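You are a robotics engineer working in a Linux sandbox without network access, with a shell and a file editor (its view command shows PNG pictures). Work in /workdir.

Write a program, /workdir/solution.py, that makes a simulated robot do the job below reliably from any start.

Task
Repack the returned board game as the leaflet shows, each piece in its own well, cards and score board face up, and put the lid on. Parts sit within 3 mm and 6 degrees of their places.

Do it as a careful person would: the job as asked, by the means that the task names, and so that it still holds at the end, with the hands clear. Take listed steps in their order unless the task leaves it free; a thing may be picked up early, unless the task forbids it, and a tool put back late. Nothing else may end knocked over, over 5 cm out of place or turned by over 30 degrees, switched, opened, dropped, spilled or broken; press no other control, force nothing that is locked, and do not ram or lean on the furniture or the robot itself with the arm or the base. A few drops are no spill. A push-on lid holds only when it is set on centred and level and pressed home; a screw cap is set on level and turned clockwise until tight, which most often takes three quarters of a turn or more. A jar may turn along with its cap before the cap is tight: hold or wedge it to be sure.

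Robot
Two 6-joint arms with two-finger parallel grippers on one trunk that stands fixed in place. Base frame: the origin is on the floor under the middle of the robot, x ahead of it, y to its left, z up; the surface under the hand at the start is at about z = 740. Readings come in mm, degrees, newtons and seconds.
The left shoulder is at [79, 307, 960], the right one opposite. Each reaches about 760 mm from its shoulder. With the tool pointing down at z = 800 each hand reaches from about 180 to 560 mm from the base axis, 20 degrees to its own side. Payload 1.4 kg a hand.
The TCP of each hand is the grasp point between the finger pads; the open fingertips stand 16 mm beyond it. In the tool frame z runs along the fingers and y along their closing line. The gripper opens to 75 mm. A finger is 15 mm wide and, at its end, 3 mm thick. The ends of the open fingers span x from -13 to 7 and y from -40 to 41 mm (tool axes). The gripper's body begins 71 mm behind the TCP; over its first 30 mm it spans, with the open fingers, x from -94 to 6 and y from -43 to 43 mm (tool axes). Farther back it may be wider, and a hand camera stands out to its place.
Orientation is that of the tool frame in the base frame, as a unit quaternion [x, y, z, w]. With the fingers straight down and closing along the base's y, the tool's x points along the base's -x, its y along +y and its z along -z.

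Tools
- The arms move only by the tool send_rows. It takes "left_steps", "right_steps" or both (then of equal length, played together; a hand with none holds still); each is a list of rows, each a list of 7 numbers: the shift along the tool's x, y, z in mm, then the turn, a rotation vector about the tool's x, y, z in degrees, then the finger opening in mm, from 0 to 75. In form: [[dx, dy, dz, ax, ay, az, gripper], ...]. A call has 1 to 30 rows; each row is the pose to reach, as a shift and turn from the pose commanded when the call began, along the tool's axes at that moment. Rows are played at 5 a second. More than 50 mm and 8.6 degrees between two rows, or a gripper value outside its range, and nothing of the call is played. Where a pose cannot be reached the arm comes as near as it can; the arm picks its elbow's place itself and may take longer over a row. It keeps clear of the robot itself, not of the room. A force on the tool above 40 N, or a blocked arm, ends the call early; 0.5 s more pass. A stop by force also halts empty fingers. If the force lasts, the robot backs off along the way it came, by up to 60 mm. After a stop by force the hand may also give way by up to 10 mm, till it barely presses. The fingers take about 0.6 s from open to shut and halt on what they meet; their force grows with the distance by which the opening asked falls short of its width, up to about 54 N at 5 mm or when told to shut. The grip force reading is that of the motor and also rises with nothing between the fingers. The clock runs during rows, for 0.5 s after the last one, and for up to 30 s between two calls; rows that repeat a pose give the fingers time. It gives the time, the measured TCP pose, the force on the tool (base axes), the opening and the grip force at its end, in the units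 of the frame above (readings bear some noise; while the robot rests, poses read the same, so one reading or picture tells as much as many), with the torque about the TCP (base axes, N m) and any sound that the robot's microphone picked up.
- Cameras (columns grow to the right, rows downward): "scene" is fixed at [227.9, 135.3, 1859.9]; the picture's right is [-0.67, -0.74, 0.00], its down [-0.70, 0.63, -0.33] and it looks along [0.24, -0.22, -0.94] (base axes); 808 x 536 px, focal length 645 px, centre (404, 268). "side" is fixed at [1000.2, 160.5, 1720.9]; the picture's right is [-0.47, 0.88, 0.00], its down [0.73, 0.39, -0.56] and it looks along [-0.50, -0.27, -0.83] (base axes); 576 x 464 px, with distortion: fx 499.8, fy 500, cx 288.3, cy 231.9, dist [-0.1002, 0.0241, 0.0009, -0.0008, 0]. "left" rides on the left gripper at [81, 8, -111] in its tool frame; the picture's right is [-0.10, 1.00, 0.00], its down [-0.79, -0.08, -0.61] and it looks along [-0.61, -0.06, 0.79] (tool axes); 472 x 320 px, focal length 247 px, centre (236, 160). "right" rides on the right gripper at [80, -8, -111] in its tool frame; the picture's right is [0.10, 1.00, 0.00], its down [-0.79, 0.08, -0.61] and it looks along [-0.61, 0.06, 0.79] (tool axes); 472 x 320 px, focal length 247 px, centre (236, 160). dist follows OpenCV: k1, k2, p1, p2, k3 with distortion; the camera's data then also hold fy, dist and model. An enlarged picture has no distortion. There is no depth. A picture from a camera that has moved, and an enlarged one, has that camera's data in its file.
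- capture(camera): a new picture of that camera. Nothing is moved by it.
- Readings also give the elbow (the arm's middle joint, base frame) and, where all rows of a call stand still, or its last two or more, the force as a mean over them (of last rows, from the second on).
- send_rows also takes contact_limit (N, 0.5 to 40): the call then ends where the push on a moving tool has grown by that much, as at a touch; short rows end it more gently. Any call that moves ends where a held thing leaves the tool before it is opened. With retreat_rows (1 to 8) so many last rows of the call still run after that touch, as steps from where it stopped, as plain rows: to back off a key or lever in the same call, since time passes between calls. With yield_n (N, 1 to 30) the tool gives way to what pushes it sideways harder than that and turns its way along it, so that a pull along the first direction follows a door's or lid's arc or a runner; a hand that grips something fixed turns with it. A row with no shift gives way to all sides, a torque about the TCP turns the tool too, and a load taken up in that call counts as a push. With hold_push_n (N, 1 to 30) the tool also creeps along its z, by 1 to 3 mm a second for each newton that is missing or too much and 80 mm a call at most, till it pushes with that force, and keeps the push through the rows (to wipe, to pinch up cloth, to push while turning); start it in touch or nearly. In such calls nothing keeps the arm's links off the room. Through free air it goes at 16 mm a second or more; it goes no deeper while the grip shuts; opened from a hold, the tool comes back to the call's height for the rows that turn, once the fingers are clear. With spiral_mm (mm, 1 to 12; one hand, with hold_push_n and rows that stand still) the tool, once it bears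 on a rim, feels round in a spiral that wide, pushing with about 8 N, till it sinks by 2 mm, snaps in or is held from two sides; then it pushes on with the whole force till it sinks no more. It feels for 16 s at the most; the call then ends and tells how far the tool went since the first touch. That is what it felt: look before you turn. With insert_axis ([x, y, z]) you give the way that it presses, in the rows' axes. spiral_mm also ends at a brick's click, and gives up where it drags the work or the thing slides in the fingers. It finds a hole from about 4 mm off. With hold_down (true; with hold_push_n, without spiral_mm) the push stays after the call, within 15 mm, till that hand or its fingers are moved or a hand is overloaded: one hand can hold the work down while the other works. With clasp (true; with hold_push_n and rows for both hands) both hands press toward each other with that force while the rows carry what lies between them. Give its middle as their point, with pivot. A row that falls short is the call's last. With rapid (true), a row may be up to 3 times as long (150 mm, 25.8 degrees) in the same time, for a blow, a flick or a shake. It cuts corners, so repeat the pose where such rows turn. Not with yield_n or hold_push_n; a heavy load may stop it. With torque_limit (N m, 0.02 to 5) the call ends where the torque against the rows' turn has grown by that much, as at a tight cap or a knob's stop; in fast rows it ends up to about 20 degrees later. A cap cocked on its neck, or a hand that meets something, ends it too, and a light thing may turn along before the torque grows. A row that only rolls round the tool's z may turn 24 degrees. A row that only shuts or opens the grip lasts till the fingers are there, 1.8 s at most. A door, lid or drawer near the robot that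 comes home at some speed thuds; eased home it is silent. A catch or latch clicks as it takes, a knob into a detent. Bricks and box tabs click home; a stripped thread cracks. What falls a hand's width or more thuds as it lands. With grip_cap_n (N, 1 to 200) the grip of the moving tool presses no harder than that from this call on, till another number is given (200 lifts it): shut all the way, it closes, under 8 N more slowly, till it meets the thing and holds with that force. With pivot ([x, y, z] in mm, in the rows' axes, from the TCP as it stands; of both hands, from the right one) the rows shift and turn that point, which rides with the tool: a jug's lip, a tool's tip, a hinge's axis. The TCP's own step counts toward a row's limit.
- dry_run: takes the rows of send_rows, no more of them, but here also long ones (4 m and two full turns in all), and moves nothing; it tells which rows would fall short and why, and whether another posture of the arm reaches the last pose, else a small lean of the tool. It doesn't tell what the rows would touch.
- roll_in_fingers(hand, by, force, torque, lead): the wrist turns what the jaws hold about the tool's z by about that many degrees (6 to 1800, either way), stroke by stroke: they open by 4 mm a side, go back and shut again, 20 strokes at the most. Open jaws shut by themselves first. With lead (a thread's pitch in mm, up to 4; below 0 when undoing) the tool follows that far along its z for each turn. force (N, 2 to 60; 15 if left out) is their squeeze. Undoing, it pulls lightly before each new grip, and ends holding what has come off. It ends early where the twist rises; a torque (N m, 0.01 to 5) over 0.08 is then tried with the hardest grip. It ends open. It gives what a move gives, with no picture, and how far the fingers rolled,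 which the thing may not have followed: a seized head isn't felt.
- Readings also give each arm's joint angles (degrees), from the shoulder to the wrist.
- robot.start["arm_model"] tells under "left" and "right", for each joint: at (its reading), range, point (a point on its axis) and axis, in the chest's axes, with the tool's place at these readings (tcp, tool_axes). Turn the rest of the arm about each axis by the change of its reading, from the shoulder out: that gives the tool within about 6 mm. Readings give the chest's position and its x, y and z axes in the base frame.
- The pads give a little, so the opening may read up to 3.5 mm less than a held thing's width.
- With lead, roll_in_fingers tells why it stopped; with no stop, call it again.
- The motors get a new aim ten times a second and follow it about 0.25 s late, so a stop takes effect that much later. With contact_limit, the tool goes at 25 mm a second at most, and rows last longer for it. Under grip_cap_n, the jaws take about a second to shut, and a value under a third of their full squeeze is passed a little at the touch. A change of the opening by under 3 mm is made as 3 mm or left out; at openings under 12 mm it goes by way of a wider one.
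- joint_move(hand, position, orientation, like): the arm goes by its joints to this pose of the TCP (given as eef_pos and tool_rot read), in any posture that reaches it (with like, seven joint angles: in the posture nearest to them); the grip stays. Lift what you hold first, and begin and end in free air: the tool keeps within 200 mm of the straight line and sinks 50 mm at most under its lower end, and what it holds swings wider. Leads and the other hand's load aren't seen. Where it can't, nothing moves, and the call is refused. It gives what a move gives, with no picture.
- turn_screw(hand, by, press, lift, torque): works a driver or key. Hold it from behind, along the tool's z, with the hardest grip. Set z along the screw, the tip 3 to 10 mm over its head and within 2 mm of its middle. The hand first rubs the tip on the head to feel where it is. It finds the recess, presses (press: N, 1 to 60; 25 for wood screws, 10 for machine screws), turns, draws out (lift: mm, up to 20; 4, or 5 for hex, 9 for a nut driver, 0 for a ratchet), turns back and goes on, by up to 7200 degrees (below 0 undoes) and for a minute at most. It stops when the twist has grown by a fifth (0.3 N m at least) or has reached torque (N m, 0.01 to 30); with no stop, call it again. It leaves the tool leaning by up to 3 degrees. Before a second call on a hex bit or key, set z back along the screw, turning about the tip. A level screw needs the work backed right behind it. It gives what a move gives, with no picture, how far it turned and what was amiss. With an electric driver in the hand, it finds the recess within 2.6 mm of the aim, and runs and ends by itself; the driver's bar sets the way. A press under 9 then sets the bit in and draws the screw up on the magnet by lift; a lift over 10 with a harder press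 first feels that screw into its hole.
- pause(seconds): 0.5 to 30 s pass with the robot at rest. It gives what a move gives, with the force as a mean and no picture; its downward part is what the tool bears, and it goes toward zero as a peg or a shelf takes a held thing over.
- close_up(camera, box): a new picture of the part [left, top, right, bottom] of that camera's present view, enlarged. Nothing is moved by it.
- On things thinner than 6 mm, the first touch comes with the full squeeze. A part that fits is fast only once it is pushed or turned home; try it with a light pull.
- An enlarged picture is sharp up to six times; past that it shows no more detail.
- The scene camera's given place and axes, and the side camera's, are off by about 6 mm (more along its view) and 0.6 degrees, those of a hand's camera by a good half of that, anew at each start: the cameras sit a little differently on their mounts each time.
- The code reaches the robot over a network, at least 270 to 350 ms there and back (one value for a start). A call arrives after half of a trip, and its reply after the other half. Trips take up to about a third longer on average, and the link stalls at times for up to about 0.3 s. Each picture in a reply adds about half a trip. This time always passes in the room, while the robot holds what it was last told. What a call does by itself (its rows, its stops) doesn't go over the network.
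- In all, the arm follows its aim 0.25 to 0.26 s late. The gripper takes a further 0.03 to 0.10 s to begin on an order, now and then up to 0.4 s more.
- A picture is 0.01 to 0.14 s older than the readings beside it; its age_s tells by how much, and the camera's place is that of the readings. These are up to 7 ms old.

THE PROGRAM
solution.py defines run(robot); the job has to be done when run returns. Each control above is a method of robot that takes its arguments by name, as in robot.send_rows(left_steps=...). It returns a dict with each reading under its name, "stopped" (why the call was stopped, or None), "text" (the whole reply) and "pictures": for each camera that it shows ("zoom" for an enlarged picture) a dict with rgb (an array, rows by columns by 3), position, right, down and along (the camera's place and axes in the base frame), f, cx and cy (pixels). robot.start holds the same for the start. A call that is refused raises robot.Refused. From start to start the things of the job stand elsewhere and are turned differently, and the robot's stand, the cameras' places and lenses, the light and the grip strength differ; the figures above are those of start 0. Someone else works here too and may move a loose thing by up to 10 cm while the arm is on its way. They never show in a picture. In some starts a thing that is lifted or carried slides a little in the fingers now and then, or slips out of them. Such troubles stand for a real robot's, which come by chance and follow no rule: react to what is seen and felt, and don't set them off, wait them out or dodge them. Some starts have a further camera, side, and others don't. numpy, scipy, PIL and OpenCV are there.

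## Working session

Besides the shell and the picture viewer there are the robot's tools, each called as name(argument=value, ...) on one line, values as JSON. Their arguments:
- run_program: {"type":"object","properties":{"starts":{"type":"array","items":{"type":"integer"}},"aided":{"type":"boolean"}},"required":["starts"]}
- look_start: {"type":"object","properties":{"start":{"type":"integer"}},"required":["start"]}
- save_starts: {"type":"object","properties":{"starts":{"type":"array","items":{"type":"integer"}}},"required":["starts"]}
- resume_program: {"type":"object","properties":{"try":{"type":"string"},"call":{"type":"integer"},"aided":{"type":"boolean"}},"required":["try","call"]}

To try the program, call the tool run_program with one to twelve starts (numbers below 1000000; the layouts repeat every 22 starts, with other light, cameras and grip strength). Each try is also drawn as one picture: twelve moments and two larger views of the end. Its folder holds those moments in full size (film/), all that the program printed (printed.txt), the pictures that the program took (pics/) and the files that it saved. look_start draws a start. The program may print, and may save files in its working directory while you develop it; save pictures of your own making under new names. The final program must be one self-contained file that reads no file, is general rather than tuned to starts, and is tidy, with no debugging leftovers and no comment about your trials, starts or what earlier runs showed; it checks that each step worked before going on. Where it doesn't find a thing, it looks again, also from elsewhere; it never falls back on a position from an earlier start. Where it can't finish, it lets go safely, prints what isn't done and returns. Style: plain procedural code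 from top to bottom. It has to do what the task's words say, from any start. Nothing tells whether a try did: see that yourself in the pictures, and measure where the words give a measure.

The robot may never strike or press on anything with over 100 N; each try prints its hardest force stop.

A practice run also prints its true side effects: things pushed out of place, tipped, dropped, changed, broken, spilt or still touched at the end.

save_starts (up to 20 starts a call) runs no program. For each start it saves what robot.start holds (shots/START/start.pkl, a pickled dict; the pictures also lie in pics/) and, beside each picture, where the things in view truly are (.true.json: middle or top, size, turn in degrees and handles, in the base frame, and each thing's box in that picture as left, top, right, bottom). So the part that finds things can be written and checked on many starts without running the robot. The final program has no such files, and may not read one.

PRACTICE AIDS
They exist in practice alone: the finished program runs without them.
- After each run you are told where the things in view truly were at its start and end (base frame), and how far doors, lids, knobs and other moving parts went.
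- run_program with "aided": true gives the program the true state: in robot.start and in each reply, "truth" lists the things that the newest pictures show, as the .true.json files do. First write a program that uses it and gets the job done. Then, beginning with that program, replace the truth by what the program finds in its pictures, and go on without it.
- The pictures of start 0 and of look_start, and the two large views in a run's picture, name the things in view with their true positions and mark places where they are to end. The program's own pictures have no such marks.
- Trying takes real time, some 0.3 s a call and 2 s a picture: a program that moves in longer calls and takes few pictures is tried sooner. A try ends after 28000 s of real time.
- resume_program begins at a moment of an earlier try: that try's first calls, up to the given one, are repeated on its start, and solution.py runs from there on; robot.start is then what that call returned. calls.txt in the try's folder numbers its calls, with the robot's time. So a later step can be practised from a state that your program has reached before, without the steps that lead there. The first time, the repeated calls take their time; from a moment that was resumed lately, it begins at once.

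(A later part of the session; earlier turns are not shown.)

```bash
cd /workdir && wc -l src/*.py && cat src/p0_head.py src/p1_arm.py src/p2_things.py
```

```text
   105 src/p0_head.py
   114 src/p1_arm.py
   176 src/p2_things.py
   153 src/p3_belief.py
   348 src/p4_sight.py
   263 src/p5_motion.py
   326 src/p6_search.py
   164 src/p7_plan.py
   392 src/p8_pieces.py
   319 src/p9_box.py
    81 src/pz_run.py
  2441 total
"""Repack a board game as its leaflet shows and put the lid on.

The program finds the things in the pictures, measures how far the arms and
cameras lie from their readings, pulls the box within reach of both hands, sets
each piece into its well under the eye of the hand camera, and lifts the lid on
between both hands. Every step is checked, and is done again if it went wrong.

Lengths are in mm and angles in radians. Poses are 4x4 matrices.
"""
from contextlib import suppress
from itertools import islice, product
from types import SimpleNamespace as Record

import cv2
import numpy as np
from numpy.linalg import inv, norm
from scipy.linalg import block_diag
from scipy.spatial.transform import Rotation

DEG = np.pi / 180
TABLE = 740.0
HANDS = {"left": 1, "right": -1}
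X, Y, Z = 0, 1, 2


class Trouble(Exception):
    """A step did not work out: look again and start it afresh."""


class Slid(Trouble):
    """A piece has slid in the fingers: the step has to be planned anew."""


# ---------------------------------------------------------------- geometry

def shift(x=0.0, y=0.0, z=0.0):
    pose = np.eye(4)
    pose[:3, 3] = x, y, z
    return pose


def turn(axis, angle):
    """The pose, or stack of poses, that turns about an axis."""
    angle = np.asarray(angle, float)
    pose = np.tile(np.eye(4), angle.shape + (1, 1))
    i, j = (axis + 1) % 3, (axis + 2) % 3
    pose[..., i, i] = pose[..., j, j] = np.cos(angle)
    pose[..., j, i] = np.sin(angle)
    pose[..., i, j] = -np.sin(angle)
    return pose


def on_table(x, y, yaw=0.0):
    return shift(x, y, TABLE) @ turn(Z, yaw)


def raised(pose, height):
    return shift(z=height) @ pose


def carry(pose, points):
    """Points of a frame, as seen from outside it."""
    return np.asarray(points, float) @ np.swapaxes(pose[..., :3, :3], -1, -2) + pose[..., None, :3, 3]


def as_step(pose):
    """A pose as six numbers: its shift and its rotation vector."""
    return np.r_[pose[:3, 3], Rotation.from_matrix(pose[:3, :3]).as_rotvec()]


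def as_pose(step):
    pose = shift(*step[:3])
    pose[:3, :3] = Rotation.from_rotvec(step[3:]).as_matrix()
    return pose


def adjoint(pose):
    """Carries a small step from inside a frame to outside it."""
    axes = pose[:3, :3]
    return np.block([[axes, np.cross(pose[:3, 3], axes.T).T], [np.zeros((3, 3)), axes]])


def between(start, end, mm, degrees):
    """Poses on the straight way from start (left out) to end, in steps no longer than given."""
    step = as_step(inv(start) @ end)
    count = int(max(1, np.ceil(norm(step[:3]) / mm), np.ceil(norm(step[3:]) / (degrees * DEG))))
    return [start @ as_pose(step * k / count) for k in range(1, count + 1)]


def yaw_of(pose):
    return np.arctan2(-pose[0, 1], pose[1, 1])


def wrapped(angle):
    return (angle + np.pi) % (2 * np.pi) - np.pi


def ramp(value, zero, one):
    return np.clip((value - zero) / (one - zero), 0, 1)


def around(count, span=2 * np.pi):
    return np.arange(count) * span / count


# ---------------------------------------------------------------- the arms

DOWN = np.diag([-1.0, 1, -1, 1])
UPPER_ARM, FOREARM, FOREARM_RISE, WRIST_LINK = 264.0, 245.0, 60.0, 74.0
WRIST_TO_TCP = np.array([-44.0, 0, -166.3])
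JOINT_AXES = (Z, Y, Y, Y, X, Z)
JOINT_LOW = np.array([-148, -88, 10, -88, 2, -118]) * DEG
JOINT_HIGH = np.array([173, 118, 175, 88, 178, 118]) * DEG
EASY_MARGIN = np.array([20, 15, 20, 15, 20, 20])
PARKED = np.array([-80, -5, 100, 85, 90, 0]) * DEG
WAITING = np.array([-25, 15, 108, 57, 90, 0]) * DEG
LINK_MASSES = ((1, (0, 0, 132), 1.24), (2, (120, 0, 55), 0.85), (3, (0, 0, -50), 0.46),
               (4, (0, 0, -20), 0.35), (5, (-5, 0, -70), 0.65))

# A finger in slices across the tool's z: z, least x, and thickness.
FINGER = np.array([(16, -4.5, 2.9), (0, -18.5, 5.4), (-12, -25.6, 7.4), (-39, -60, 17), (-52, -94, 23), (-70, -94, 23)])
FINGER_FRONT = 6.5
PAD = np.array([0.0, 0, 10])


def shoulder(hand):
    return np.array([60.0, 300 * HANDS[hand], 960])


def joint_signs(hand):
    return np.array([-HANDS[hand], 1, 1, 1, HANDS[hand], HANDS[hand]])


def link_poses(hand, joints):
    """The frames of the six joints and, last, of the tool."""
    angles = (joints - np.array([0, 0, 90, 90, 90, 0]) * DEG) * joint_signs(hand)
    links = (shoulder(hand), (20, 0, 0), (0, 0, UPPER_ARM), (FOREARM, 0, FOREARM_RISE), (0, 0, -WRIST_LINK), (0, 0, 0))
    poses = [np.eye(4)]
    for link, axis, angle in zip(links, JOINT_AXES, angles):
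        poses.append(poses[-1] @ shift(*link) @ turn(axis, angle))
    return poses[1:] + [poses[-1] @ shift(*WRIST_TO_TCP) @ DOWN]


def tool_at(hand, joints):
    return link_poses(hand, joints)[-1]


def joints_for(hand, tool):
    """The joint angles for a tool pose or a stack of them; nan where the arm is too short."""
    flange = tool @ DOWN
    wrist = tool[..., :3, 3] - flange[..., :3, :3] @ WRIST_TO_TCP - shoulder(hand)
    bearing = np.arctan2(wrist[..., 1], wrist[..., 0])
    local = turn(Z, -bearing) @ flange
    pitch = np.arctan2(local[..., 0, 2], local[..., 2, 2])
    lean = np.arcsin(np.clip(-local[..., 1, 2], -1, 1))
    roll = np.arctan2(local[..., 1, 0], local[..., 1, 1])
    out = np.hypot(wrist[..., 0], wrist[..., 1]) - 20 + WRIST_LINK * np.sin(pitch)
    up = wrist[..., 2] + WRIST_LINK * np.cos(pitch)
    forearm = np.hypot(FOREARM, FOREARM_RISE)
    cosine = (out ** 2 + up ** 2 - UPPER_ARM ** 2 - forearm ** 2) / (2 * UPPER_ARM * forearm)
    bend = np.arccos(np.where(np.abs(cosine) <= 1, cosine, np.nan))
    second = np.arctan2(out, up) - np.arctan2(forearm * np.sin(bend), UPPER_ARM + forearm * np.cos(bend))
    third = bend + np.arctan2(FOREARM_RISE, FOREARM)
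    side = HANDS[hand]
    return np.stack([-side * bearing, second, third, pitch + np.pi - second - third,
                     np.pi / 2 + side * lean, side * roll], -1)


def spare_reach(joints):
    """By how much more the arm could stretch."""
    bend = joints[..., 2] - np.arctan2(FOREARM_RISE, FOREARM)
    return (UPPER_ARM + np.hypot(FOREARM, FOREARM_RISE)) * (1 - np.cos(bend / 2))


def stand_gap(hand, tools):
    """How far tool poses are from those that the robot refuses as too near its own stand."""
    points = carry(tools, [(80, 0, -111), (-44, 0, -166), (-44, 0, -95), (0, 0, 0), (-80, 0, -60)])
    shelf = norm(np.maximum(points[..., ::2] - (182, 869), 0), axis=-1)
    foot = np.hypot(norm(points[..., :2] - shoulder(hand)[:2], axis=-1), np.maximum(points[..., 2] - 988, 0)) - 76
    return (np.minimum(shelf, foot) - (2, 11, 56, 9, 4)).min(-1)


def weight_torques(hand, joints):
    """What the arm's own weight puts on each joint, in N m."""
    poses = link_poses(hand, joints)
    torques = np.zeros(6)
    for link, point, mass in LINK_MASSES:
        middle = carry(poses[link], [point])[0]
        for j in range(link + 1):
            lever, axis = (middle - poses[j][:3, 3]) / 1000, poses[j][:3, JOINT_AXES[j]]
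            torques[j] += 9.81 * mass * (axis[1] * lever[0] - axis[0] * lever[1])
    return torques * joint_signs(hand)


def finger_piece(slices, side, opening):
    return np.array([(x, side * (opening / 2 + y), z)
                     for z, back, thick in slices for x in (back, FINGER_FRONT) for y in (0, thick)])


def hand_pieces(opening):
    """The hand as convex pieces, the two fingertips first."""
    fingers = [finger_piece(slices, side, opening) for slices in (FINGER[:3], FINGER[2:]) for side in (1, -1)]
    return fingers + [block(108, 124, 50) + (-46, 0, -87)]


def hand_points(opening):
    """Balls that cover the hand where it could touch something: rows of x, y, z and radius."""
    heights = np.r_[16:-32:-3.0, -32:-53:-4.0]
    slices = FINGER[[0, 3, 4]]
    back, thick = (np.interp(-heights, -slices[:, 0], slices[:, k]) for k in (1, 2))
    balls = [(x, side * (opening / 2 + y), z, 0) for z, b, t in zip(heights, back, thick)
             for side in (1, -1) for x in (b, FINGER_FRONT) for y in (0, t)]
    balls += [(x, side * (opening / 2 + y), z, 0) for side in (1, -1)
              for x, y, z in ((1, 1, 16), (-76, 0, -46), (-76, 20, -46), (-94, 0, -52), (-94, 23, -52))]
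    balls += [(x, y, -80, 10) for x in (-88, -58, -30, 0) for y in (-52, -26, 0, 26, 52)]
    balls += [(80, 0, -113, 16), (50, 0, -122, 12), (20, 0, -130, 12), (-44, 0, -130, 50), (-44, 0, -185, 45)]
    return np.array(balls)


# ---------------------------------------------------------------- the game

BOX_X, BOX_Y, BOX_TOP, WALL = 110.0, 75.0, 48.0, 2.0
INSERT_TOP, FENCE_TOP, WELL_GAP = 22.0, 45.0, 1.2
LID_SIZE = np.array([226.0, 156, 32])
EVERY_WAY, LYING, UPSIDE_DOWN = turn(Z, around(24)), turn(Y, 90 * DEG), turn(Y, 180 * DEG)
PIP_SPOTS = np.array([(4.14 * i, 4.14 * j, 9) for i in (-1, 0, 1) for j in (-1, 0, 1)])


def block(x, y, z, rounding=0.0):
    """The corner points of a block about the origin."""
    corners = np.array([(i, j, k) for i in (-1, 1) for j in (-1, 1) for k in (-1, 1)])
    if not rounding:
        return corners * (x / 2, y / 2, z / 2)
    ways = np.array([(i, j, k) for i in range(3) for j in range(3) for k in range(3)][1:], float)
    ways = np.unique(np.round(ways / norm(ways, axis=1)[:, None], 3), axis=0)
    return (corners[:, None] * (np.array([x, y, z]) / 2 - rounding + rounding * ways)).reshape(-1, 3)


def lathe(profile):
    """The points of a round body, from pairs of radius and height."""
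    angles = around(40)
    return np.vstack([np.c_[r * np.cos(angles), r * np.sin(angles), np.full(40, z)] for r, z in profile])


def new_thing(name, size, parts, **more):
    """Parts are convex and make the outline; marks are flat colours, and lines printed frames, on top of them.

    Rests are the ways in which the thing lies on a table, turns the ways in which it looks the same.
    A grip is the tool's pose in the thing's frame with the width between the pads. The swivel tells by how many
    degrees the thing may tip sideways between the pads.
    """
    size = np.array(size, float)
    thing = Record(name=name, size=size, parts=parts, marks=[], lines=[], solids=[(np.zeros(3), size / 2)],
                   rests=[shift(z=size[2] / 2)], turns=np.eye(4)[None], grips=[], seat=None, rim=INSERT_TOP,
                   die=False, swivel=0.7, found=False, holder=None, packed=False, doubted=False,
                   tries=0, failures=0, support=0)
    thing.__dict__.update(more)
    thing.round = len(thing.turns) >= len(EVERY_WAY)
    return thing


def grips(height, widths, tilts=(-20, -10, 0, 10, 20, 32, 42, 49, 54.5, 58.5)):
    """Grips with the pads at a height, for each pair of yaw and width and each tilt."""
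    return [(shift(z=height) @ turn(Z, yaw * DEG) @ turn(Y, -tilt * DEG) @ DOWN @ shift(*-PAD), width)
            for yaw, width in widths for tilt in tilts]


def lying_grips(height, width, tilts):
    """Grips on a round thing that lies on its side, with the pads just above its axis."""
    return [(shift(-2.7) @ pose, width) for pose, width in grips(height, [(0, width)], tilts)]


def new_cards(colour, x):
    return new_thing(colour + " cards", (66, 45, 18), [(block(66, 45, 18, 0.8), colour)], seat=shift(x, 32, 23),
                     lines=[(block(60.2, 39.2, 3.6, 1.8) * (1, 1, 0) + (0, 0, 9), "white")],
                     turns=turn(Z, around(2)), grips=grips(5, [(0, 45), (90, 66)]))


def new_tub():
    parts = [(lathe([(18, 5.6), (18, 11.8), (16.8, 13)]), "yellow"), (lathe([(17, -13), (17.8, -12), (17.8, 5.6)]), "grey")]
    from_below = [(UPSIDE_DOWN @ pose, width) for pose, width in grips(7, [(0, 36)], (0, 30, 55))]
    return new_thing("tub", (36, 36, 26), parts, seat=shift(78, 32, 19), turns=EVERY_WAY,
                     rests=[shift(z=13), raised(LYING, 18), raised(UPSIDE_DOWN, 13)],
                     grips=grips(9.5, [(0, 36)]) + lying_grips(2, 36, (66, 90, 114, 135)) + from_below)


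def new_timer():
    caps = [(lathe([(11, 28 * s), (11, 34.3 * s), (10.3, 35 * s)]), "mint") for s in (1, -1)]
    sideways = lying_grips(0, 21, (70, 80, 90, 100, 110, 122, 134, 144))
    return new_thing("timer", (22, 22, 70), caps + [(lathe([(10, -28), (10, 28)]), None)],
                     rests=[shift(z=35), raised(LYING, 11)], seat=shift(62, -17, 21) @ LYING,
                     turns=np.concatenate([EVERY_WAY, EVERY_WAY @ UPSIDE_DOWN]),
                     grips=grips(0, [(0, 21)], (54, 58)) + grips(20, [(0, 21)]) + sideways)


def pips(spots):
    return [(lathe([(1.62, 0)]) + spot, "white") for spot in spots]


def new_die(name, x):
    return new_thing(name, (18, 18, 18), [(block(18, 18, 18, 1.7), "red")], seat=shift(x, -50, 22),
                     turns=turn(Z, around(4)), grips=grips(5, [(0, 18)]),
                     marks=pips(PIP_SPOTS[::2]), die=True)


def new_pawn(colour, x):
    head = [(7 * np.sin(a), 8.6 - 7.4 * np.cos(a)) for a in np.linspace(0.3, np.pi, 12)]
    profiles = [[(8.8, -16), (9, -12), (8.4, -10.5), (6.4, -7)], [(6.4, -7), (5.1, -3)], [(5.1, -3), (4.4, 4)], head]
    from_below = [(UPSIDE_DOWN @ pose, width) for pose, width in grips(13, [(0, 18)], (-15, 0, 20, 42, 55))]
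    return new_thing(colour + " pawn", (18, 18, 32), [(lathe(p), colour) for p in profiles], seat=shift(x, -43, 21),
                     rests=[shift(z=16), raised(turn(Y, 96 * DEG), 7.6)], turns=EVERY_WAY, swivel=9,
                     grips=grips(9, [(0, 14)]) + lying_grips(8.6, 14, (67, 80, 96, 112, 128, 144)) + from_below)


def new_board():
    stripes = [(block(184, 7, 0) + (0, y, 6), colour)
               for y, colour in ((15, "red"), (5, "yellow"), (-5, "green"), (-15, "blue"))]
    return new_thing("score board", (200, 50, 12), [(block(200, 50, 12, 1.4), "tan")], marks=stripes,
                     lines=[stripes[0], stripes[3]], seat=shift(0, 32, 38), rim=FENCE_TOP, grips=grips(3.5, [(0, 50), (180, 50)]))


def new_lid():
    marks = [(block(226, 84, 0) + (0, 36, 16), "tan"), (block(226, 72, 0) + (0, -42, 16), "teal")]
    return new_thing("lid", LID_SIZE, [(block(*LID_SIZE), "teal"), (block(226, 156, 0) + (0, 0, 16), "tan")], marks=marks,
                     seat=shift(z=BOX_TOP + WALL - LID_SIZE[2] / 2), rim=BOX_TOP)


def box_walls(thickness):
    """The blocks that stand above the insert: the walls, made thick outwards, and the fence of the score board."""
    half, walls = thickness / 2, []
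    for s in (1, -1):
        walls += [((s * (BOX_X - WALL + half), 0, BOX_TOP / 2), (half, BOX_Y, BOX_TOP / 2)),
                  ((0, s * (BOX_Y - WALL + half), BOX_TOP / 2), (BOX_X, half, BOX_TOP / 2)),
                  ((s * 104, 32, 34), (3, 31, 12)), ((s * 98, 3.8, 34), (8, 2.6, 12)), ((s * 98, 60.2, 34), (8, 2.6, 12))]
    return np.array(walls, float)


def new_box():
    """The box's frame lies in the middle of its floor, y towards the wells of the cards."""
    insert = np.array([(0, 0, INSERT_TOP / 2), (BOX_X - WALL, BOX_Y - WALL, INSERT_TOP / 2)])
    shell = block(2 * BOX_X, 2 * BOX_Y, BOX_TOP) + (0, 0, BOX_TOP / 2)
    walls = [(x, s * (BOX_Y - 1), 0) for s in (1, -1) for x in (-60, 0, 60)] + [(s * (BOX_X - 1), -35, 90) for s in (1, -1)]
    pinches = [(shift(x, y) @ pose, width) for x, y, yaw in walls
               for pose, width in grips(38, [(yaw, WALL), (yaw + 180, WALL)], (-15, 0, 15, 30, 45))]
    return new_thing("box", (2 * BOX_X, 2 * BOX_Y, BOX_TOP), [(shell, "teal")], rests=[np.eye(4)], grips=pinches,
                     solids=[insert, *box_walls(WALL)])


def new_pieces():
    """What goes into the box, in the leaflet's order."""
    pawns = [new_pawn(colour, x) for colour, x in (("green", -85), ("red", -54), ("blue", -23), ("yellow", 8))]
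    return [new_cards("orange", -64), new_cards("purple", 14), new_tub(), new_timer(),
            new_die("first die", 46), new_die("second die", 82), *pawns, new_board()]


def nearest_turn(thing, pose, like):
    """Of the poses in which a thing looks just as it does at one, that which is turned most like another."""
    poses = pose @ thing.turns
    return poses[np.argmax((poses[:, :3, :3] * like[:3, :3]).sum((1, 2)))]


def extent(thing, pose):
    """The least and the greatest coordinates of a thing at a pose."""
    points = carry(pose, np.vstack([points for points, _ in thing.parts]))
    return points.min(0), points.max(0)


def rectangle_edge(x, y, z, half_x, half_y):
    """Points round a level rectangle, each with its outward direction."""
    rows = []
    for out, along, depth, length in (((1, 0), (0, 1), half_x, half_y), ((0, 1), (1, 0), half_y, half_x)):
        places = np.linspace(3 - length, length - 3, int(length / 2) + 1)
        rows += [(x + s * depth * out[0] + t * along[0], y + s * depth * out[1] + t * along[1], z,
                  s * out[0], s * out[1], 0) for s in (1, -1) for t in places]
    return np.array(rows)


def box_edges(pieces):
    """Edge points of the box, and their kinds: 0 a well's rim, 1 the wall's foot inside,
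    2 and 3 the wall's top inside and outside, 4 the wall's foot outside."""
    wells = []
    for piece in pieces[:-1]:
        low, high = extent(piece, piece.seat)
        (x, y, _), (half_x, half_y, _) = (low + high) / 2, (high - low) / 2 + WELL_GAP
        if piece.round and piece.seat[2, 2] > 0.5:
            angles = around(int(2 * half_x) + 4)
            out = np.c_[np.cos(angles), np.sin(angles), 0 * angles]
            wells.append(np.c_[out * half_x + (x, y, INSERT_TOP), out])
        else:
            wells.append(rectangle_edge(x, y, INSERT_TOP, half_x, half_y))
    groups = [np.vstack(wells)] + [rectangle_edge(0, 0, z, BOX_X - inset, BOX_Y - inset)
                                   for z, inset in ((INSERT_TOP, WALL), (BOX_TOP, WALL), (BOX_TOP, 0), (0, 0))]
    return np.vstack(groups), np.concatenate([np.full(len(group), k) for k, group in enumerate(groups)])
```

```bash
cd /workdir && cat src/p8_pieces.py
```

```text
# ---------------------------------------------------------------- keeping things in sight

def find_again(w, view, thing, reach):
    """Matches and fits a thing that lies within reach of where it was; tells whether it is there."""
    pose, cov = pose_of(w, thing), w.cov.copy()
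    on_mat = is_on_mat(thing, pose)
    matches = match(w, view, thing, [pose], reach, facing=True, ground="any")[:1]
    if on_mat:
        matches.append(best_match(w, view, thing, rest_of(thing, pose), pose, reach))

    def fit_from(start, need=np.inf):
        moved = as_step(inv(pose) @ start)
        w.cov = cov.copy()
        loosen(w, thing, (flat_spread if on_mat else spread)(max(2, norm(moved[:3]) - 8), max(3, norm(moved[3:]) / DEG - 8)))
        return fit(w, view, thing, start, 6 if thing.size.max() > 100 else 3.5, need)

    starts = [nearest_turn(thing, start, pose) for score, start in matches if score > 0.2] + [pose]
    dbg("  again", thing.name, [round(m[0], 2) for m in matches], [round(float(fit_from(s)), 2) for s in starts])  #DBG
    return fit_from(max(starts, key=fit_from), 0.55) >= 0.55


def follow(w, view, thing, need=0.55):
    """Fits a thing that should lie where it was, but may have been pushed."""
    if fit(w, view, thing, need=need, surprise=5) >= need:
        return True
    loosen(w, thing, flat_spread(4, 2) if is_on_mat(thing, pose_of(w, thing)) else spread(3, 4))
    return fit(w, view, thing, reach=5, need=need) >= need or find_again(w, view, thing, 30)


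def see(w, camera, thing, margin=8.0):
    if not follow(w, view_of(w, camera, thing, margin), thing):
        thing.found = False
        raise Trouble("the %s is not where it was" % thing.name)
    if thing is w.box:
        follow_box(w)


def follow_held(w, view, piece, need, looseness=1):
    """Fits a piece that should sit in the fingers as it did, and gives the share that fits."""
    if w.arms[piece.holder].width < piece.width / 2:
        raise Trouble("the %s has slipped out of the fingers" % piece.name)
    loosen(w, piece, spread((0.2, 0.1, 0.4), (max(0.2, piece.swivel / 12), 0.8, 0.2)) * looseness)
    return fit(w, view, piece, need=need, surprise=4)


def see_held(w, piece):
    """Looks, well above all else, how a piece sits in the fingers, and raises Slid if that has changed much."""
    hand, held, at = piece.holder, w.value[piece.name], w.index[piece.name]
    view = view_of(w, hand, piece, 14)
    share, support = follow_held(w, view, piece, np.inf), piece.support
    cov, values, pads = w.cov.copy(), dict(w.value), tool_pose(w, hand) @ shift(*PAD)
    slides = [pads @ shift(0, 0, mm) @ turn(Y, degrees * DEG) @ turn(X, aside * DEG) @ shift(*-PAD) @ held
              for aside in (0, -12, 12) if abs(aside) < 2 * piece.swivel
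              for degrees in (0, -12, 12, -26, 26) for mm in (0, 4, -4, 8, 12)]
    best_start(w, view, piece, slides[:1 if share >= 0.72 else None], spread((3, 0.3, 3), (piece.swivel, 10, 0.7)), 2.5)
    better = fit(w, view, piece)
    moved = as_step(inv(held) @ w.value[piece.name])
    beyond_doubt = moved @ inv(cov[at, at] + w.cov[at, at]) @ moved > 3.5 ** 2
    slid = as_step(shift(*-PAD) @ w.value[piece.name] @ inv(held) @ shift(*PAD))
    dbg("  slide?", round(share, 2), round(better, 2), support, piece.support, slid / spread(1, 1), np.sqrt(moved @ inv(cov[at, at] + w.cov[at, at]) @ moved).round(1))  #DBG
    if better < 0.55 or piece.support < support * (0.97 if beyond_doubt and share >= 0.72 else 1.18):
        w.cov, w.value = cov, values
        if fit(w, view, piece, need=0.35, surprise=4) < 0.35:
            raise Trouble("the %s is not seen in the fingers" % piece.name)
    elif np.abs(slid / spread(2, 4)).max() > 1:
        dbg("SLID", slid / spread(1, 1))  #DBG
        raise Slid("the %s has slid in the fingers" % piece.name)


def read_pips(w, view, die):
    """Notes which face a die shows, if that is plain; its pips tell well how it sits in the fingers."""
    pose = inv(camera_belief(w, view.camera)[0]) @ pose_of(w, die)
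    spots = np.vstack([PIP_SPOTS, PIP_SPOTS[[0, 2, 6, 8]] * (0.5, 0.5, 1)])
    rgb = sample(view, project(view, carry(pose, spots))[None])[0] + 1
    paleness = rgb.min(1) / rgb.max(1)
    paleness = paleness[:9] - np.median(paleness[9:])
    shown = paleness > 0.55 * paleness.max()
    if shows_top(view, pose) and paleness.max() > 0.2 and shown.sum() <= 6 and (shown == shown[::-1]).all():
        die.lines = pips(PIP_SPOTS[shown])


def locate(w, hand, thing):
    """Makes sure that nothing has been moved, and finds a thing exactly from the hand above it."""
    w.overview = take_view(w, "scene")
    gone = [other for other in w.things if other.found and not other.packed and not still_there(w, other)]
    view = view_of(w, hand, thing, 24)
    if thing.die:
        thing.lines = []
    if gone or not find_again(w, view, thing, 22):
        for other in gone or [thing]:
            other.found = False
        thing.doubted = not gone and thing.size.max() < 100
        raise Trouble("the %s is not where it was" % (gone or [thing])[0].name)
    if thing.die:
        read_pips(w, view, thing)


# ---------------------------------------------------------------- dragging things over the mat

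# In which parts of its way a thing is shifted along x, shifted along y, and turned.
TIMINGS = [((0, 1), (0, 1), (0, 1)), ((0, 0.6), (0.4, 1), (0, 1)), ((0, 0.5), (0, 0.5), (0.5, 1)),
           ((0.5, 1), (0.5, 1), (0, 0.5)), ((0, 0.7), (0, 0.7), (0.3, 1)), ((0, 1), (0, 1), (0.5, 0.95)),
           ((0, 0.35), (0.3, 1), (0.3, 0.7))]


def ground_way(start, place, spin, timing):
    shares = ramp(np.linspace(0, 1, 50)[:, None], *np.transpose(timing))
    way = turn(Z, spin * shares[:, 2]) @ shift(*-start[:3, 3]) @ start
    way[:, :3, 3] = start[:3, 3] + np.r_[place - start[:2, 3], 0] * shares
    return way


def is_hit(thing, way, solids, margin):
    """Whether a thing that is dragged along a way comes nearer to solids than the margin, and than it is."""
    gap = clearance(way, footprint(thing), solids)
    return gap.min() < min(margin, gap[0] - 1)


def dragging_plan(w, thing, way, grips, opening, slack=0.0):
    """The hand and the grip that take a thing farthest along a way, and how many of its poses they reach."""
    options = []
    for hand in HANDS:
        costs = strain(w, hand, way @ np.array(grips)[:, None], slack)
        for grip, cost in zip(grips, costs):
            reached = int(np.argmin(np.r_[np.isfinite(cost), False]))
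            if reached:
                options += [(cost[:end].max() + 2 * (1 + grip[2, 2]) + 8 * (1 - end / len(way)), hand, grip, end)
                            for end in {reached, reached * 4 // 5, reached // 2} if end > len(way) / 8]
    held = [thing] + [piece for piece in w.pieces if piece.packed and thing is w.box]
    others, balls = obstacles(w, held), hand_points(opening)
    for _, hand, grip, end in possible(options)[:150]:
        tools = way[:end] @ grip
        ways = approach(tools[[0, -1]], REACH_IN)
        if (np.isfinite(strain(w, hand, ways, slack)).all() and clearance(ways[0], balls, solids_of(w, held)).min() > -0.5
                and clearance(np.concatenate([tools, *ways]), balls, others).min() > 6 - 1.5 * slack):
            return hand, grip, end
    return None


def top_grips(thing, reaches=(0,)):
    """Tool poses in a thing's frame with both fingertips on its top, some way short of its middle."""
    return [turn(Z, yaw) @ shift(-reach, 0, thing.size[2] / 2) @ turn(Y, -tilt * DEG) @ DOWN @ shift(-FINGER_FRONT, 0, -16)
            for yaw in around(24) for reach in reaches for tilt in (10, 22, 34, 44, 51, 55, 58, 61) if tilt > 0.6 * reach]


def pull(w, thing, ways, reaches, opening, push):
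    """Slides a thing along the first of some ways that a hand can follow, with the fingertips pushing on its top.

    Tells whether there was such a way.
    """
    for slack, way in product((0, SLACK), ways):
        plan = dragging_plan(w, thing, way, top_grips(thing, reaches), opening, slack)
        if plan:
            break
    else:
        return False
    hand, grip, end = plan
    dbg("PULL", thing.name, hand, end, way[0][:2, 3], way[-1][:2, 3], np.degrees(np.arccos(-grip[2, 2])).round())  #DBG
    take_over(w, hand)
    w.arms[hand].opening = opening
    travel(w, hand, approach(way[0] @ grip, REACH_IN)[-1])
    locate(w, hand, thing)
    for height, mm in ((14, 3), (3, 2)):
        close_in(w, hand, np.eye(4), raised(nearest_turn(thing, pose_of(w, thing), way[0]) @ grip, height), mm, 2, pace=8)
        if height > 3:
            see(w, hand, thing)
    tools = [tool_pose(w, hand)]
    for pose in [nearest_turn(thing, pose_of(w, thing), way[0]), *way[end - 1:6:-7][::-1]]:
        tools += between(tools[-1], raised(pose @ grip, -push), 4 if len(tools) == 1 else 8, 3)
    thing.found = False
    lead(w, {hand: tools[1:]}, 3)
    moved = tool_pose(w, hand) @ inv(grip)
    suppose(w, thing, on_table(*moved[:2, 3], yaw_of(moved)) @ thing.rests[0], flat_spread(15, 8))
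    slide(w, hand, approach(tool_pose(w, hand), [75])[0], 10)
    park(w, hand)
    thing.found = find_again(w, view_of(w, "scene", thing, 50), thing, 45)
    if not thing.found:
        raise Trouble("the %s has not come along" % thing.name)
    return True


def pull_nearer(w, piece):
    """Slides a flat piece that lies far out towards the robot, and tells whether it could."""
    start = pose_of(w, piece)
    away = min((start[:2, 3] - shoulder(hand)[:2] for hand in HANDS), key=norm)
    if norm(away) < 540 or piece.size[2] > piece.size[0] or start[2, 2] < 0.9 or not is_on_mat(piece, start):
        return False
    ways = [ground_way(start, start[:2, 3] - turn(Z, aside * DEG)[:2, :2] @ away * length / norm(away), 0, TIMINGS[0])
            for length in (90, 50) for aside in (0, -25, 25, -50, 50)]
    ways = [way for way in ways if not is_hit(piece, way, obstacles(w, [piece])[1:], 20)]
    return pull(w, piece, ways, (0, piece.size[1] / 2 - 7), piece.size[1] / 3, 10)


# ---------------------------------------------------------------- handling the pieces

GRIP_FORCE = 25
CARRY_HEIGHT = BOX_TOP + 14


def pick_up(w, hand, piece, grip):
    take_over(w, hand)
    w.arms[hand].opening = opening_for(w, piece, pose_of(w, piece), grip)
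    tool = way_to_thing(w, hand, piece, pose_of(w, piece), grip)[1] @ grip[0]
    travel(w, hand, approach(tool, REACH_IN)[-1])
    locate(w, hand, piece)
    cost, pose = way_to_thing(w, hand, piece, pose_of(w, piece), grip, true_joints(w, hand, tool), SLACK)
    if not np.isfinite(cost):
        raise Trouble("the %s cannot be gripped as planned" % piece.name)
    seize = inv(pose_of(w, piece)) @ pose @ grip[0]
    above = extent(piece, pose)[1][2] + 4 - carry(pose @ grip[0], [(0, 0, 16)])[0, 2]
    for distance, mm in ((min(above / 0.88, 40), 2.0), (0, 1.5), (0, 1.2)):
        goal = approach(pose_of(w, piece) @ seize, [distance])[0]
        close_in(w, hand, shift(*PAD), goal @ shift(*PAD), mm, 1.5, pace=8 if distance else 4)
        if mm > 1.2:
            see(w, hand, piece)
    # The shutting fingers push the piece to their middle and turn it square with their pads.
    off = as_step(shift(*-PAD) @ inv(tool_pose(w, hand)) @ pose_of(w, piece) @ seize @ shift(*PAD))
    dbg("  grip error", off / spread(1, 1))  #DBG
    held = shift(*PAD) @ as_pose(off * (1, 0, 1, 0, 1, 0)) @ shift(*-PAD) @ inv(seize)
    set_fingers(w, hand, 0, 3, grip_cap_n=GRIP_FORCE)
    dbg("  width", w.arms[hand].width, grip[1])  #DBG
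    if abs(w.arms[hand].width - grip[1] + 1) > 4.5:
        piece.found = False
        raise Trouble("the fingers missed the %s" % piece.name)
    suppose(w, piece, tool_pose(w, hand) @ held, spread((1, 0.35, 1), (1, 2, 0.7)), hand)
    piece.width = grip[1]
    slide(w, hand, approach(tool_pose(w, hand), [22], is_in_box(w, pose))[0], 6, 0)
    rise(w, hand, CARRY_HEIGHT)


def grip_on(w, piece):
    return inv(w.value[piece.name]), piece.width


def despite_slides(w, step, piece, *details):
    """Does a step with a piece that is held, and begins it anew when the piece slides in the fingers."""
    for _ in range(5):
        try:
            see_held(w, piece)
            return step(w, piece, *details)
        except Slid:
            rise(w, piece.holder, CARRY_HEIGHT)
            if piece.name == "tub" and is_in_box(w, raised(pose_of(w, piece), -CARRY_HEIGHT)):
                # Its pale body, which tells how it leans, stands out only against the mat.
                swing(w, piece.holder, WAITING)
                loosen(w, piece, spread((2, 0, 2), (0, 8, 0)))
    raise Trouble("the %s keeps sliding in the fingers" % piece.name)


def release(w, piece, rest, doubt):
    """Opens the fingers a little, and draws the hand back from a piece that should come to rest at a pose."""
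    hand = piece.holder
    set_fingers(w, hand, piece.width + OPEN_TO_RELEASE, 2)
    suppose(w, piece, rest, doubt)
    tool = tool_pose(w, hand)
    lead(w, {hand: between(tool, approach(tool, [38])[0], 6, 2)})


def put_down(w, piece, place, watch=True):
    """Sets a piece that is held down on the mat."""
    hand = piece.holder
    cost, place, tool = way_to_rest(w, hand, piece, place, grip_on(w, piece), LEANS_AT_NEED, SLACK)
    if not np.isfinite(cost):
        raise Trouble("the %s cannot be put down as planned" % piece.name)
    travel(w, hand, approach(tool, [CARRY_HEIGHT])[0])
    if watch:
        see_held(w, piece)
    close_in(w, hand, shift(*PAD), approach(tool, [8])[0] @ shift(*PAD), 1.5, 1.5, pace=8)
    drop = extent(piece, pose_of(w, piece))[0][2] - TABLE + 2.5
    for _ in range(3):
        start = tool_pose(w, hand)
        lead(w, {hand: between(start, raised(start, -drop), 2, 2)})
        dbg("  touch", drop, (start - tool_pose(w, hand))[2, 3], w.arms[hand].force)  #DBG
        if (start - tool_pose(w, hand))[2, 3] < drop - 1.5:
            break
        drop = 3.5
    release(w, piece, shift(*(pose_of(w, piece) - place)[:2, 3]) @ place, flat_spread(2, 3))
    see(w, hand, piece, 24)


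def lay_down(w, piece):
    """Puts a piece that is held back on the mat, however it may sit in the fingers."""
    plans = possible(plan for rest in piece.rests
                     for plan in resting_plans(w, piece, piece.holder, grip_on(w, piece), rest, leans=LEANS_AT_NEED))
    if not plans:
        raise Trouble("there is no place to put the %s down" % piece.name)
    put_down(w, piece, plans[0][1], False)


def insert(w, piece):
    """Lowers a piece that is held into its well, watching both, and lets it go there."""
    hand = piece.holder
    cost, free = way_to_seat(w, hand, piece, grip_on(w, piece), pose_of(w, w.box), SLACK)
    if not np.isfinite(cost):
        raise Trouble("the %s is not held so that it can go into its well" % piece.name)
    low, high = extent(piece, free)
    depth = piece.rim - low[2]
    turns = np.array([2, 2, np.degrees(1 / (high - low)[:2].max())]).clip(0.4, 2)

    def steer(height, aside=(0, 0), mm=0.0, tries=1, pace=1.5):
        goal = pose_of(w, w.box) @ shift(*aside, depth + height) @ free
        close_in(w, hand, w.value[piece.name], goal, mm, turns, tries, pace)

    def look(touched=False):
        """Where the piece is against the mouth of its well."""
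        view = view_of(w, hand, piece, 22)
        if follow_held(w, view, piece, 0.35) < 0.35 and not (touched and follow_held(w, view, piece, 0.5, 4) >= 0.5):
            dbg("SLID? lost")  #DBG
            raise Slid("the %s has slid in the fingers" % piece.name)
        if fit(w, view, w.box, need=0.6, surprise=5) < 0.6:
            see(w, hand, w.box)
        if piece.size.max() > 100:
            # The ends of a long piece lie out of the hand camera's view.
            view = view_of(w, "scene", w.box, 15)
            fit(w, view, w.box, need=0.5, surprise=5)
            loosen(w, piece, spread((2, 0, 0), 0))
            fit(w, view, piece, reach=5, need=0.5, surprise=5)
        dbg("  look", as_step(inv(free) @ inv(pose_of(w, w.box)) @ pose_of(w, piece))[3:] / DEG, (inv(pose_of(w, w.box)) @ pose_of(w, piece) - free)[:3, 3] - (0, 0, depth), w.arms[hand].force)  #DBG
        return (inv(pose_of(w, w.box)) @ pose_of(w, piece) - free)[:3, 3] - (0, 0, depth)

    travel(w, hand, raised(pose_of(w, w.box) @ free, CARRY_HEIGHT - low[2]) @ inv(w.value[piece.name]))
    see_held(w, piece)
    see(w, hand, w.box)
    steer(9, mm=2.0, tries=2, pace=8)
    see(w, hand, w.box)
    toward = (inv(pose_of(w, w.box)) @ tool_pose(w, hand))[:2, 0]
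    for aside in np.array([0, 0, 1.0, -1.0, 0, 2.0, -2.0])[:, None] * toward:
        for _ in range(3):
            steer(2.5, aside, (0.7, 0.7, 1.2), 3, 3)
            if np.abs(look()[:2] - aside).max() < 0.9:
                break
        for height in (-1, -5):
            steer(max(height, -depth - 1), aside)
        if look(True)[2] < max(-2.8, 1.2 - depth):
            break
    else:
        raise Trouble("the %s does not go into its well" % piece.name)
    for _ in range(2):
        steer(-depth - 1, aside, (3, 3, 2.2), 1, 2)
    release(w, piece, pose_of(w, piece), spread(2, 4))
    see(w, hand, w.box)
    if not is_seated(w, hand, piece):
        raise Trouble("the %s has not settled in its well" % piece.name)


def set_aside(w, piece, entries, keep_clear=(), limit=np.inf):
    """Moves a piece to a better place on the mat, if one is found at a cost under the limit."""
    cost, hand, grip, place = staging_plan(w, piece, entries, keep_clear)
    dbg("STAGE", piece.name, round(cost, 1), hand, None if place is None else place[:3, 3])  #DBG
    if cost < limit:
        pick_up(w, hand, piece, grip)
        despite_slides(w, put_down, piece, place)
    return cost < limit


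def make_room(w, piece, keep_clear=()):
    """Moves the nearest neighbour away from a piece that cannot be gripped."""
    place = pose_of(w, piece)[:3, 3]
    others = possible((gaps(place, solids_of(w, [other])[0]), other) for other in w.pieces
                      if other is not piece and not other.packed)
    for distance, other in others:
        if distance < 190 and set_aside(w, other, [], list(keep_clear) + [(shift(*place), np.full(3, 190.0))]):
            return
    piece.found, piece.doubted = False, piece.size.max() < 100
    raise Trouble("no hand can grip the %s" % piece.name)


def pack(w, piece):
    """Takes a piece one step towards its well."""
    entries = ways_in(w, piece, pose_of(w, w.box))
    cost, hand, grip = direct_plan(w, piece, pose_of(w, piece), entries)
    dbg("PACK", piece.name, round(cost, 1), hand, grip and np.degrees(np.arccos(-(piece.seat @ grip[0])[2, 2])).round())  #DBG
    if cost > 3 and set_aside(w, piece, entries, limit=cost - 1):
        return
    if not np.isfinite(cost):
        return pull_nearer(w, piece) or make_room(w, piece)
    pick_up(w, hand, piece, grip)
    despite_slides(w, insert, piece)


def inspect(w, pieces):
    """Looks once more whether pieces lie in their wells, before they are covered."""
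    sides = []
    for _ in range(3):
        hand = look_from_new_side(w, np.mean([pose_of(w, piece)[:3, 3] for piece in pieces], 0) + (0, 0, 18), sides)
        see(w, hand or "scene", w.box)
        pieces = [piece for piece in pieces if not is_seated(w, hand or "scene", piece)]
        if not pieces:
            return
    raise Trouble("the %s is no longer in its well" % pieces[0].name)
```

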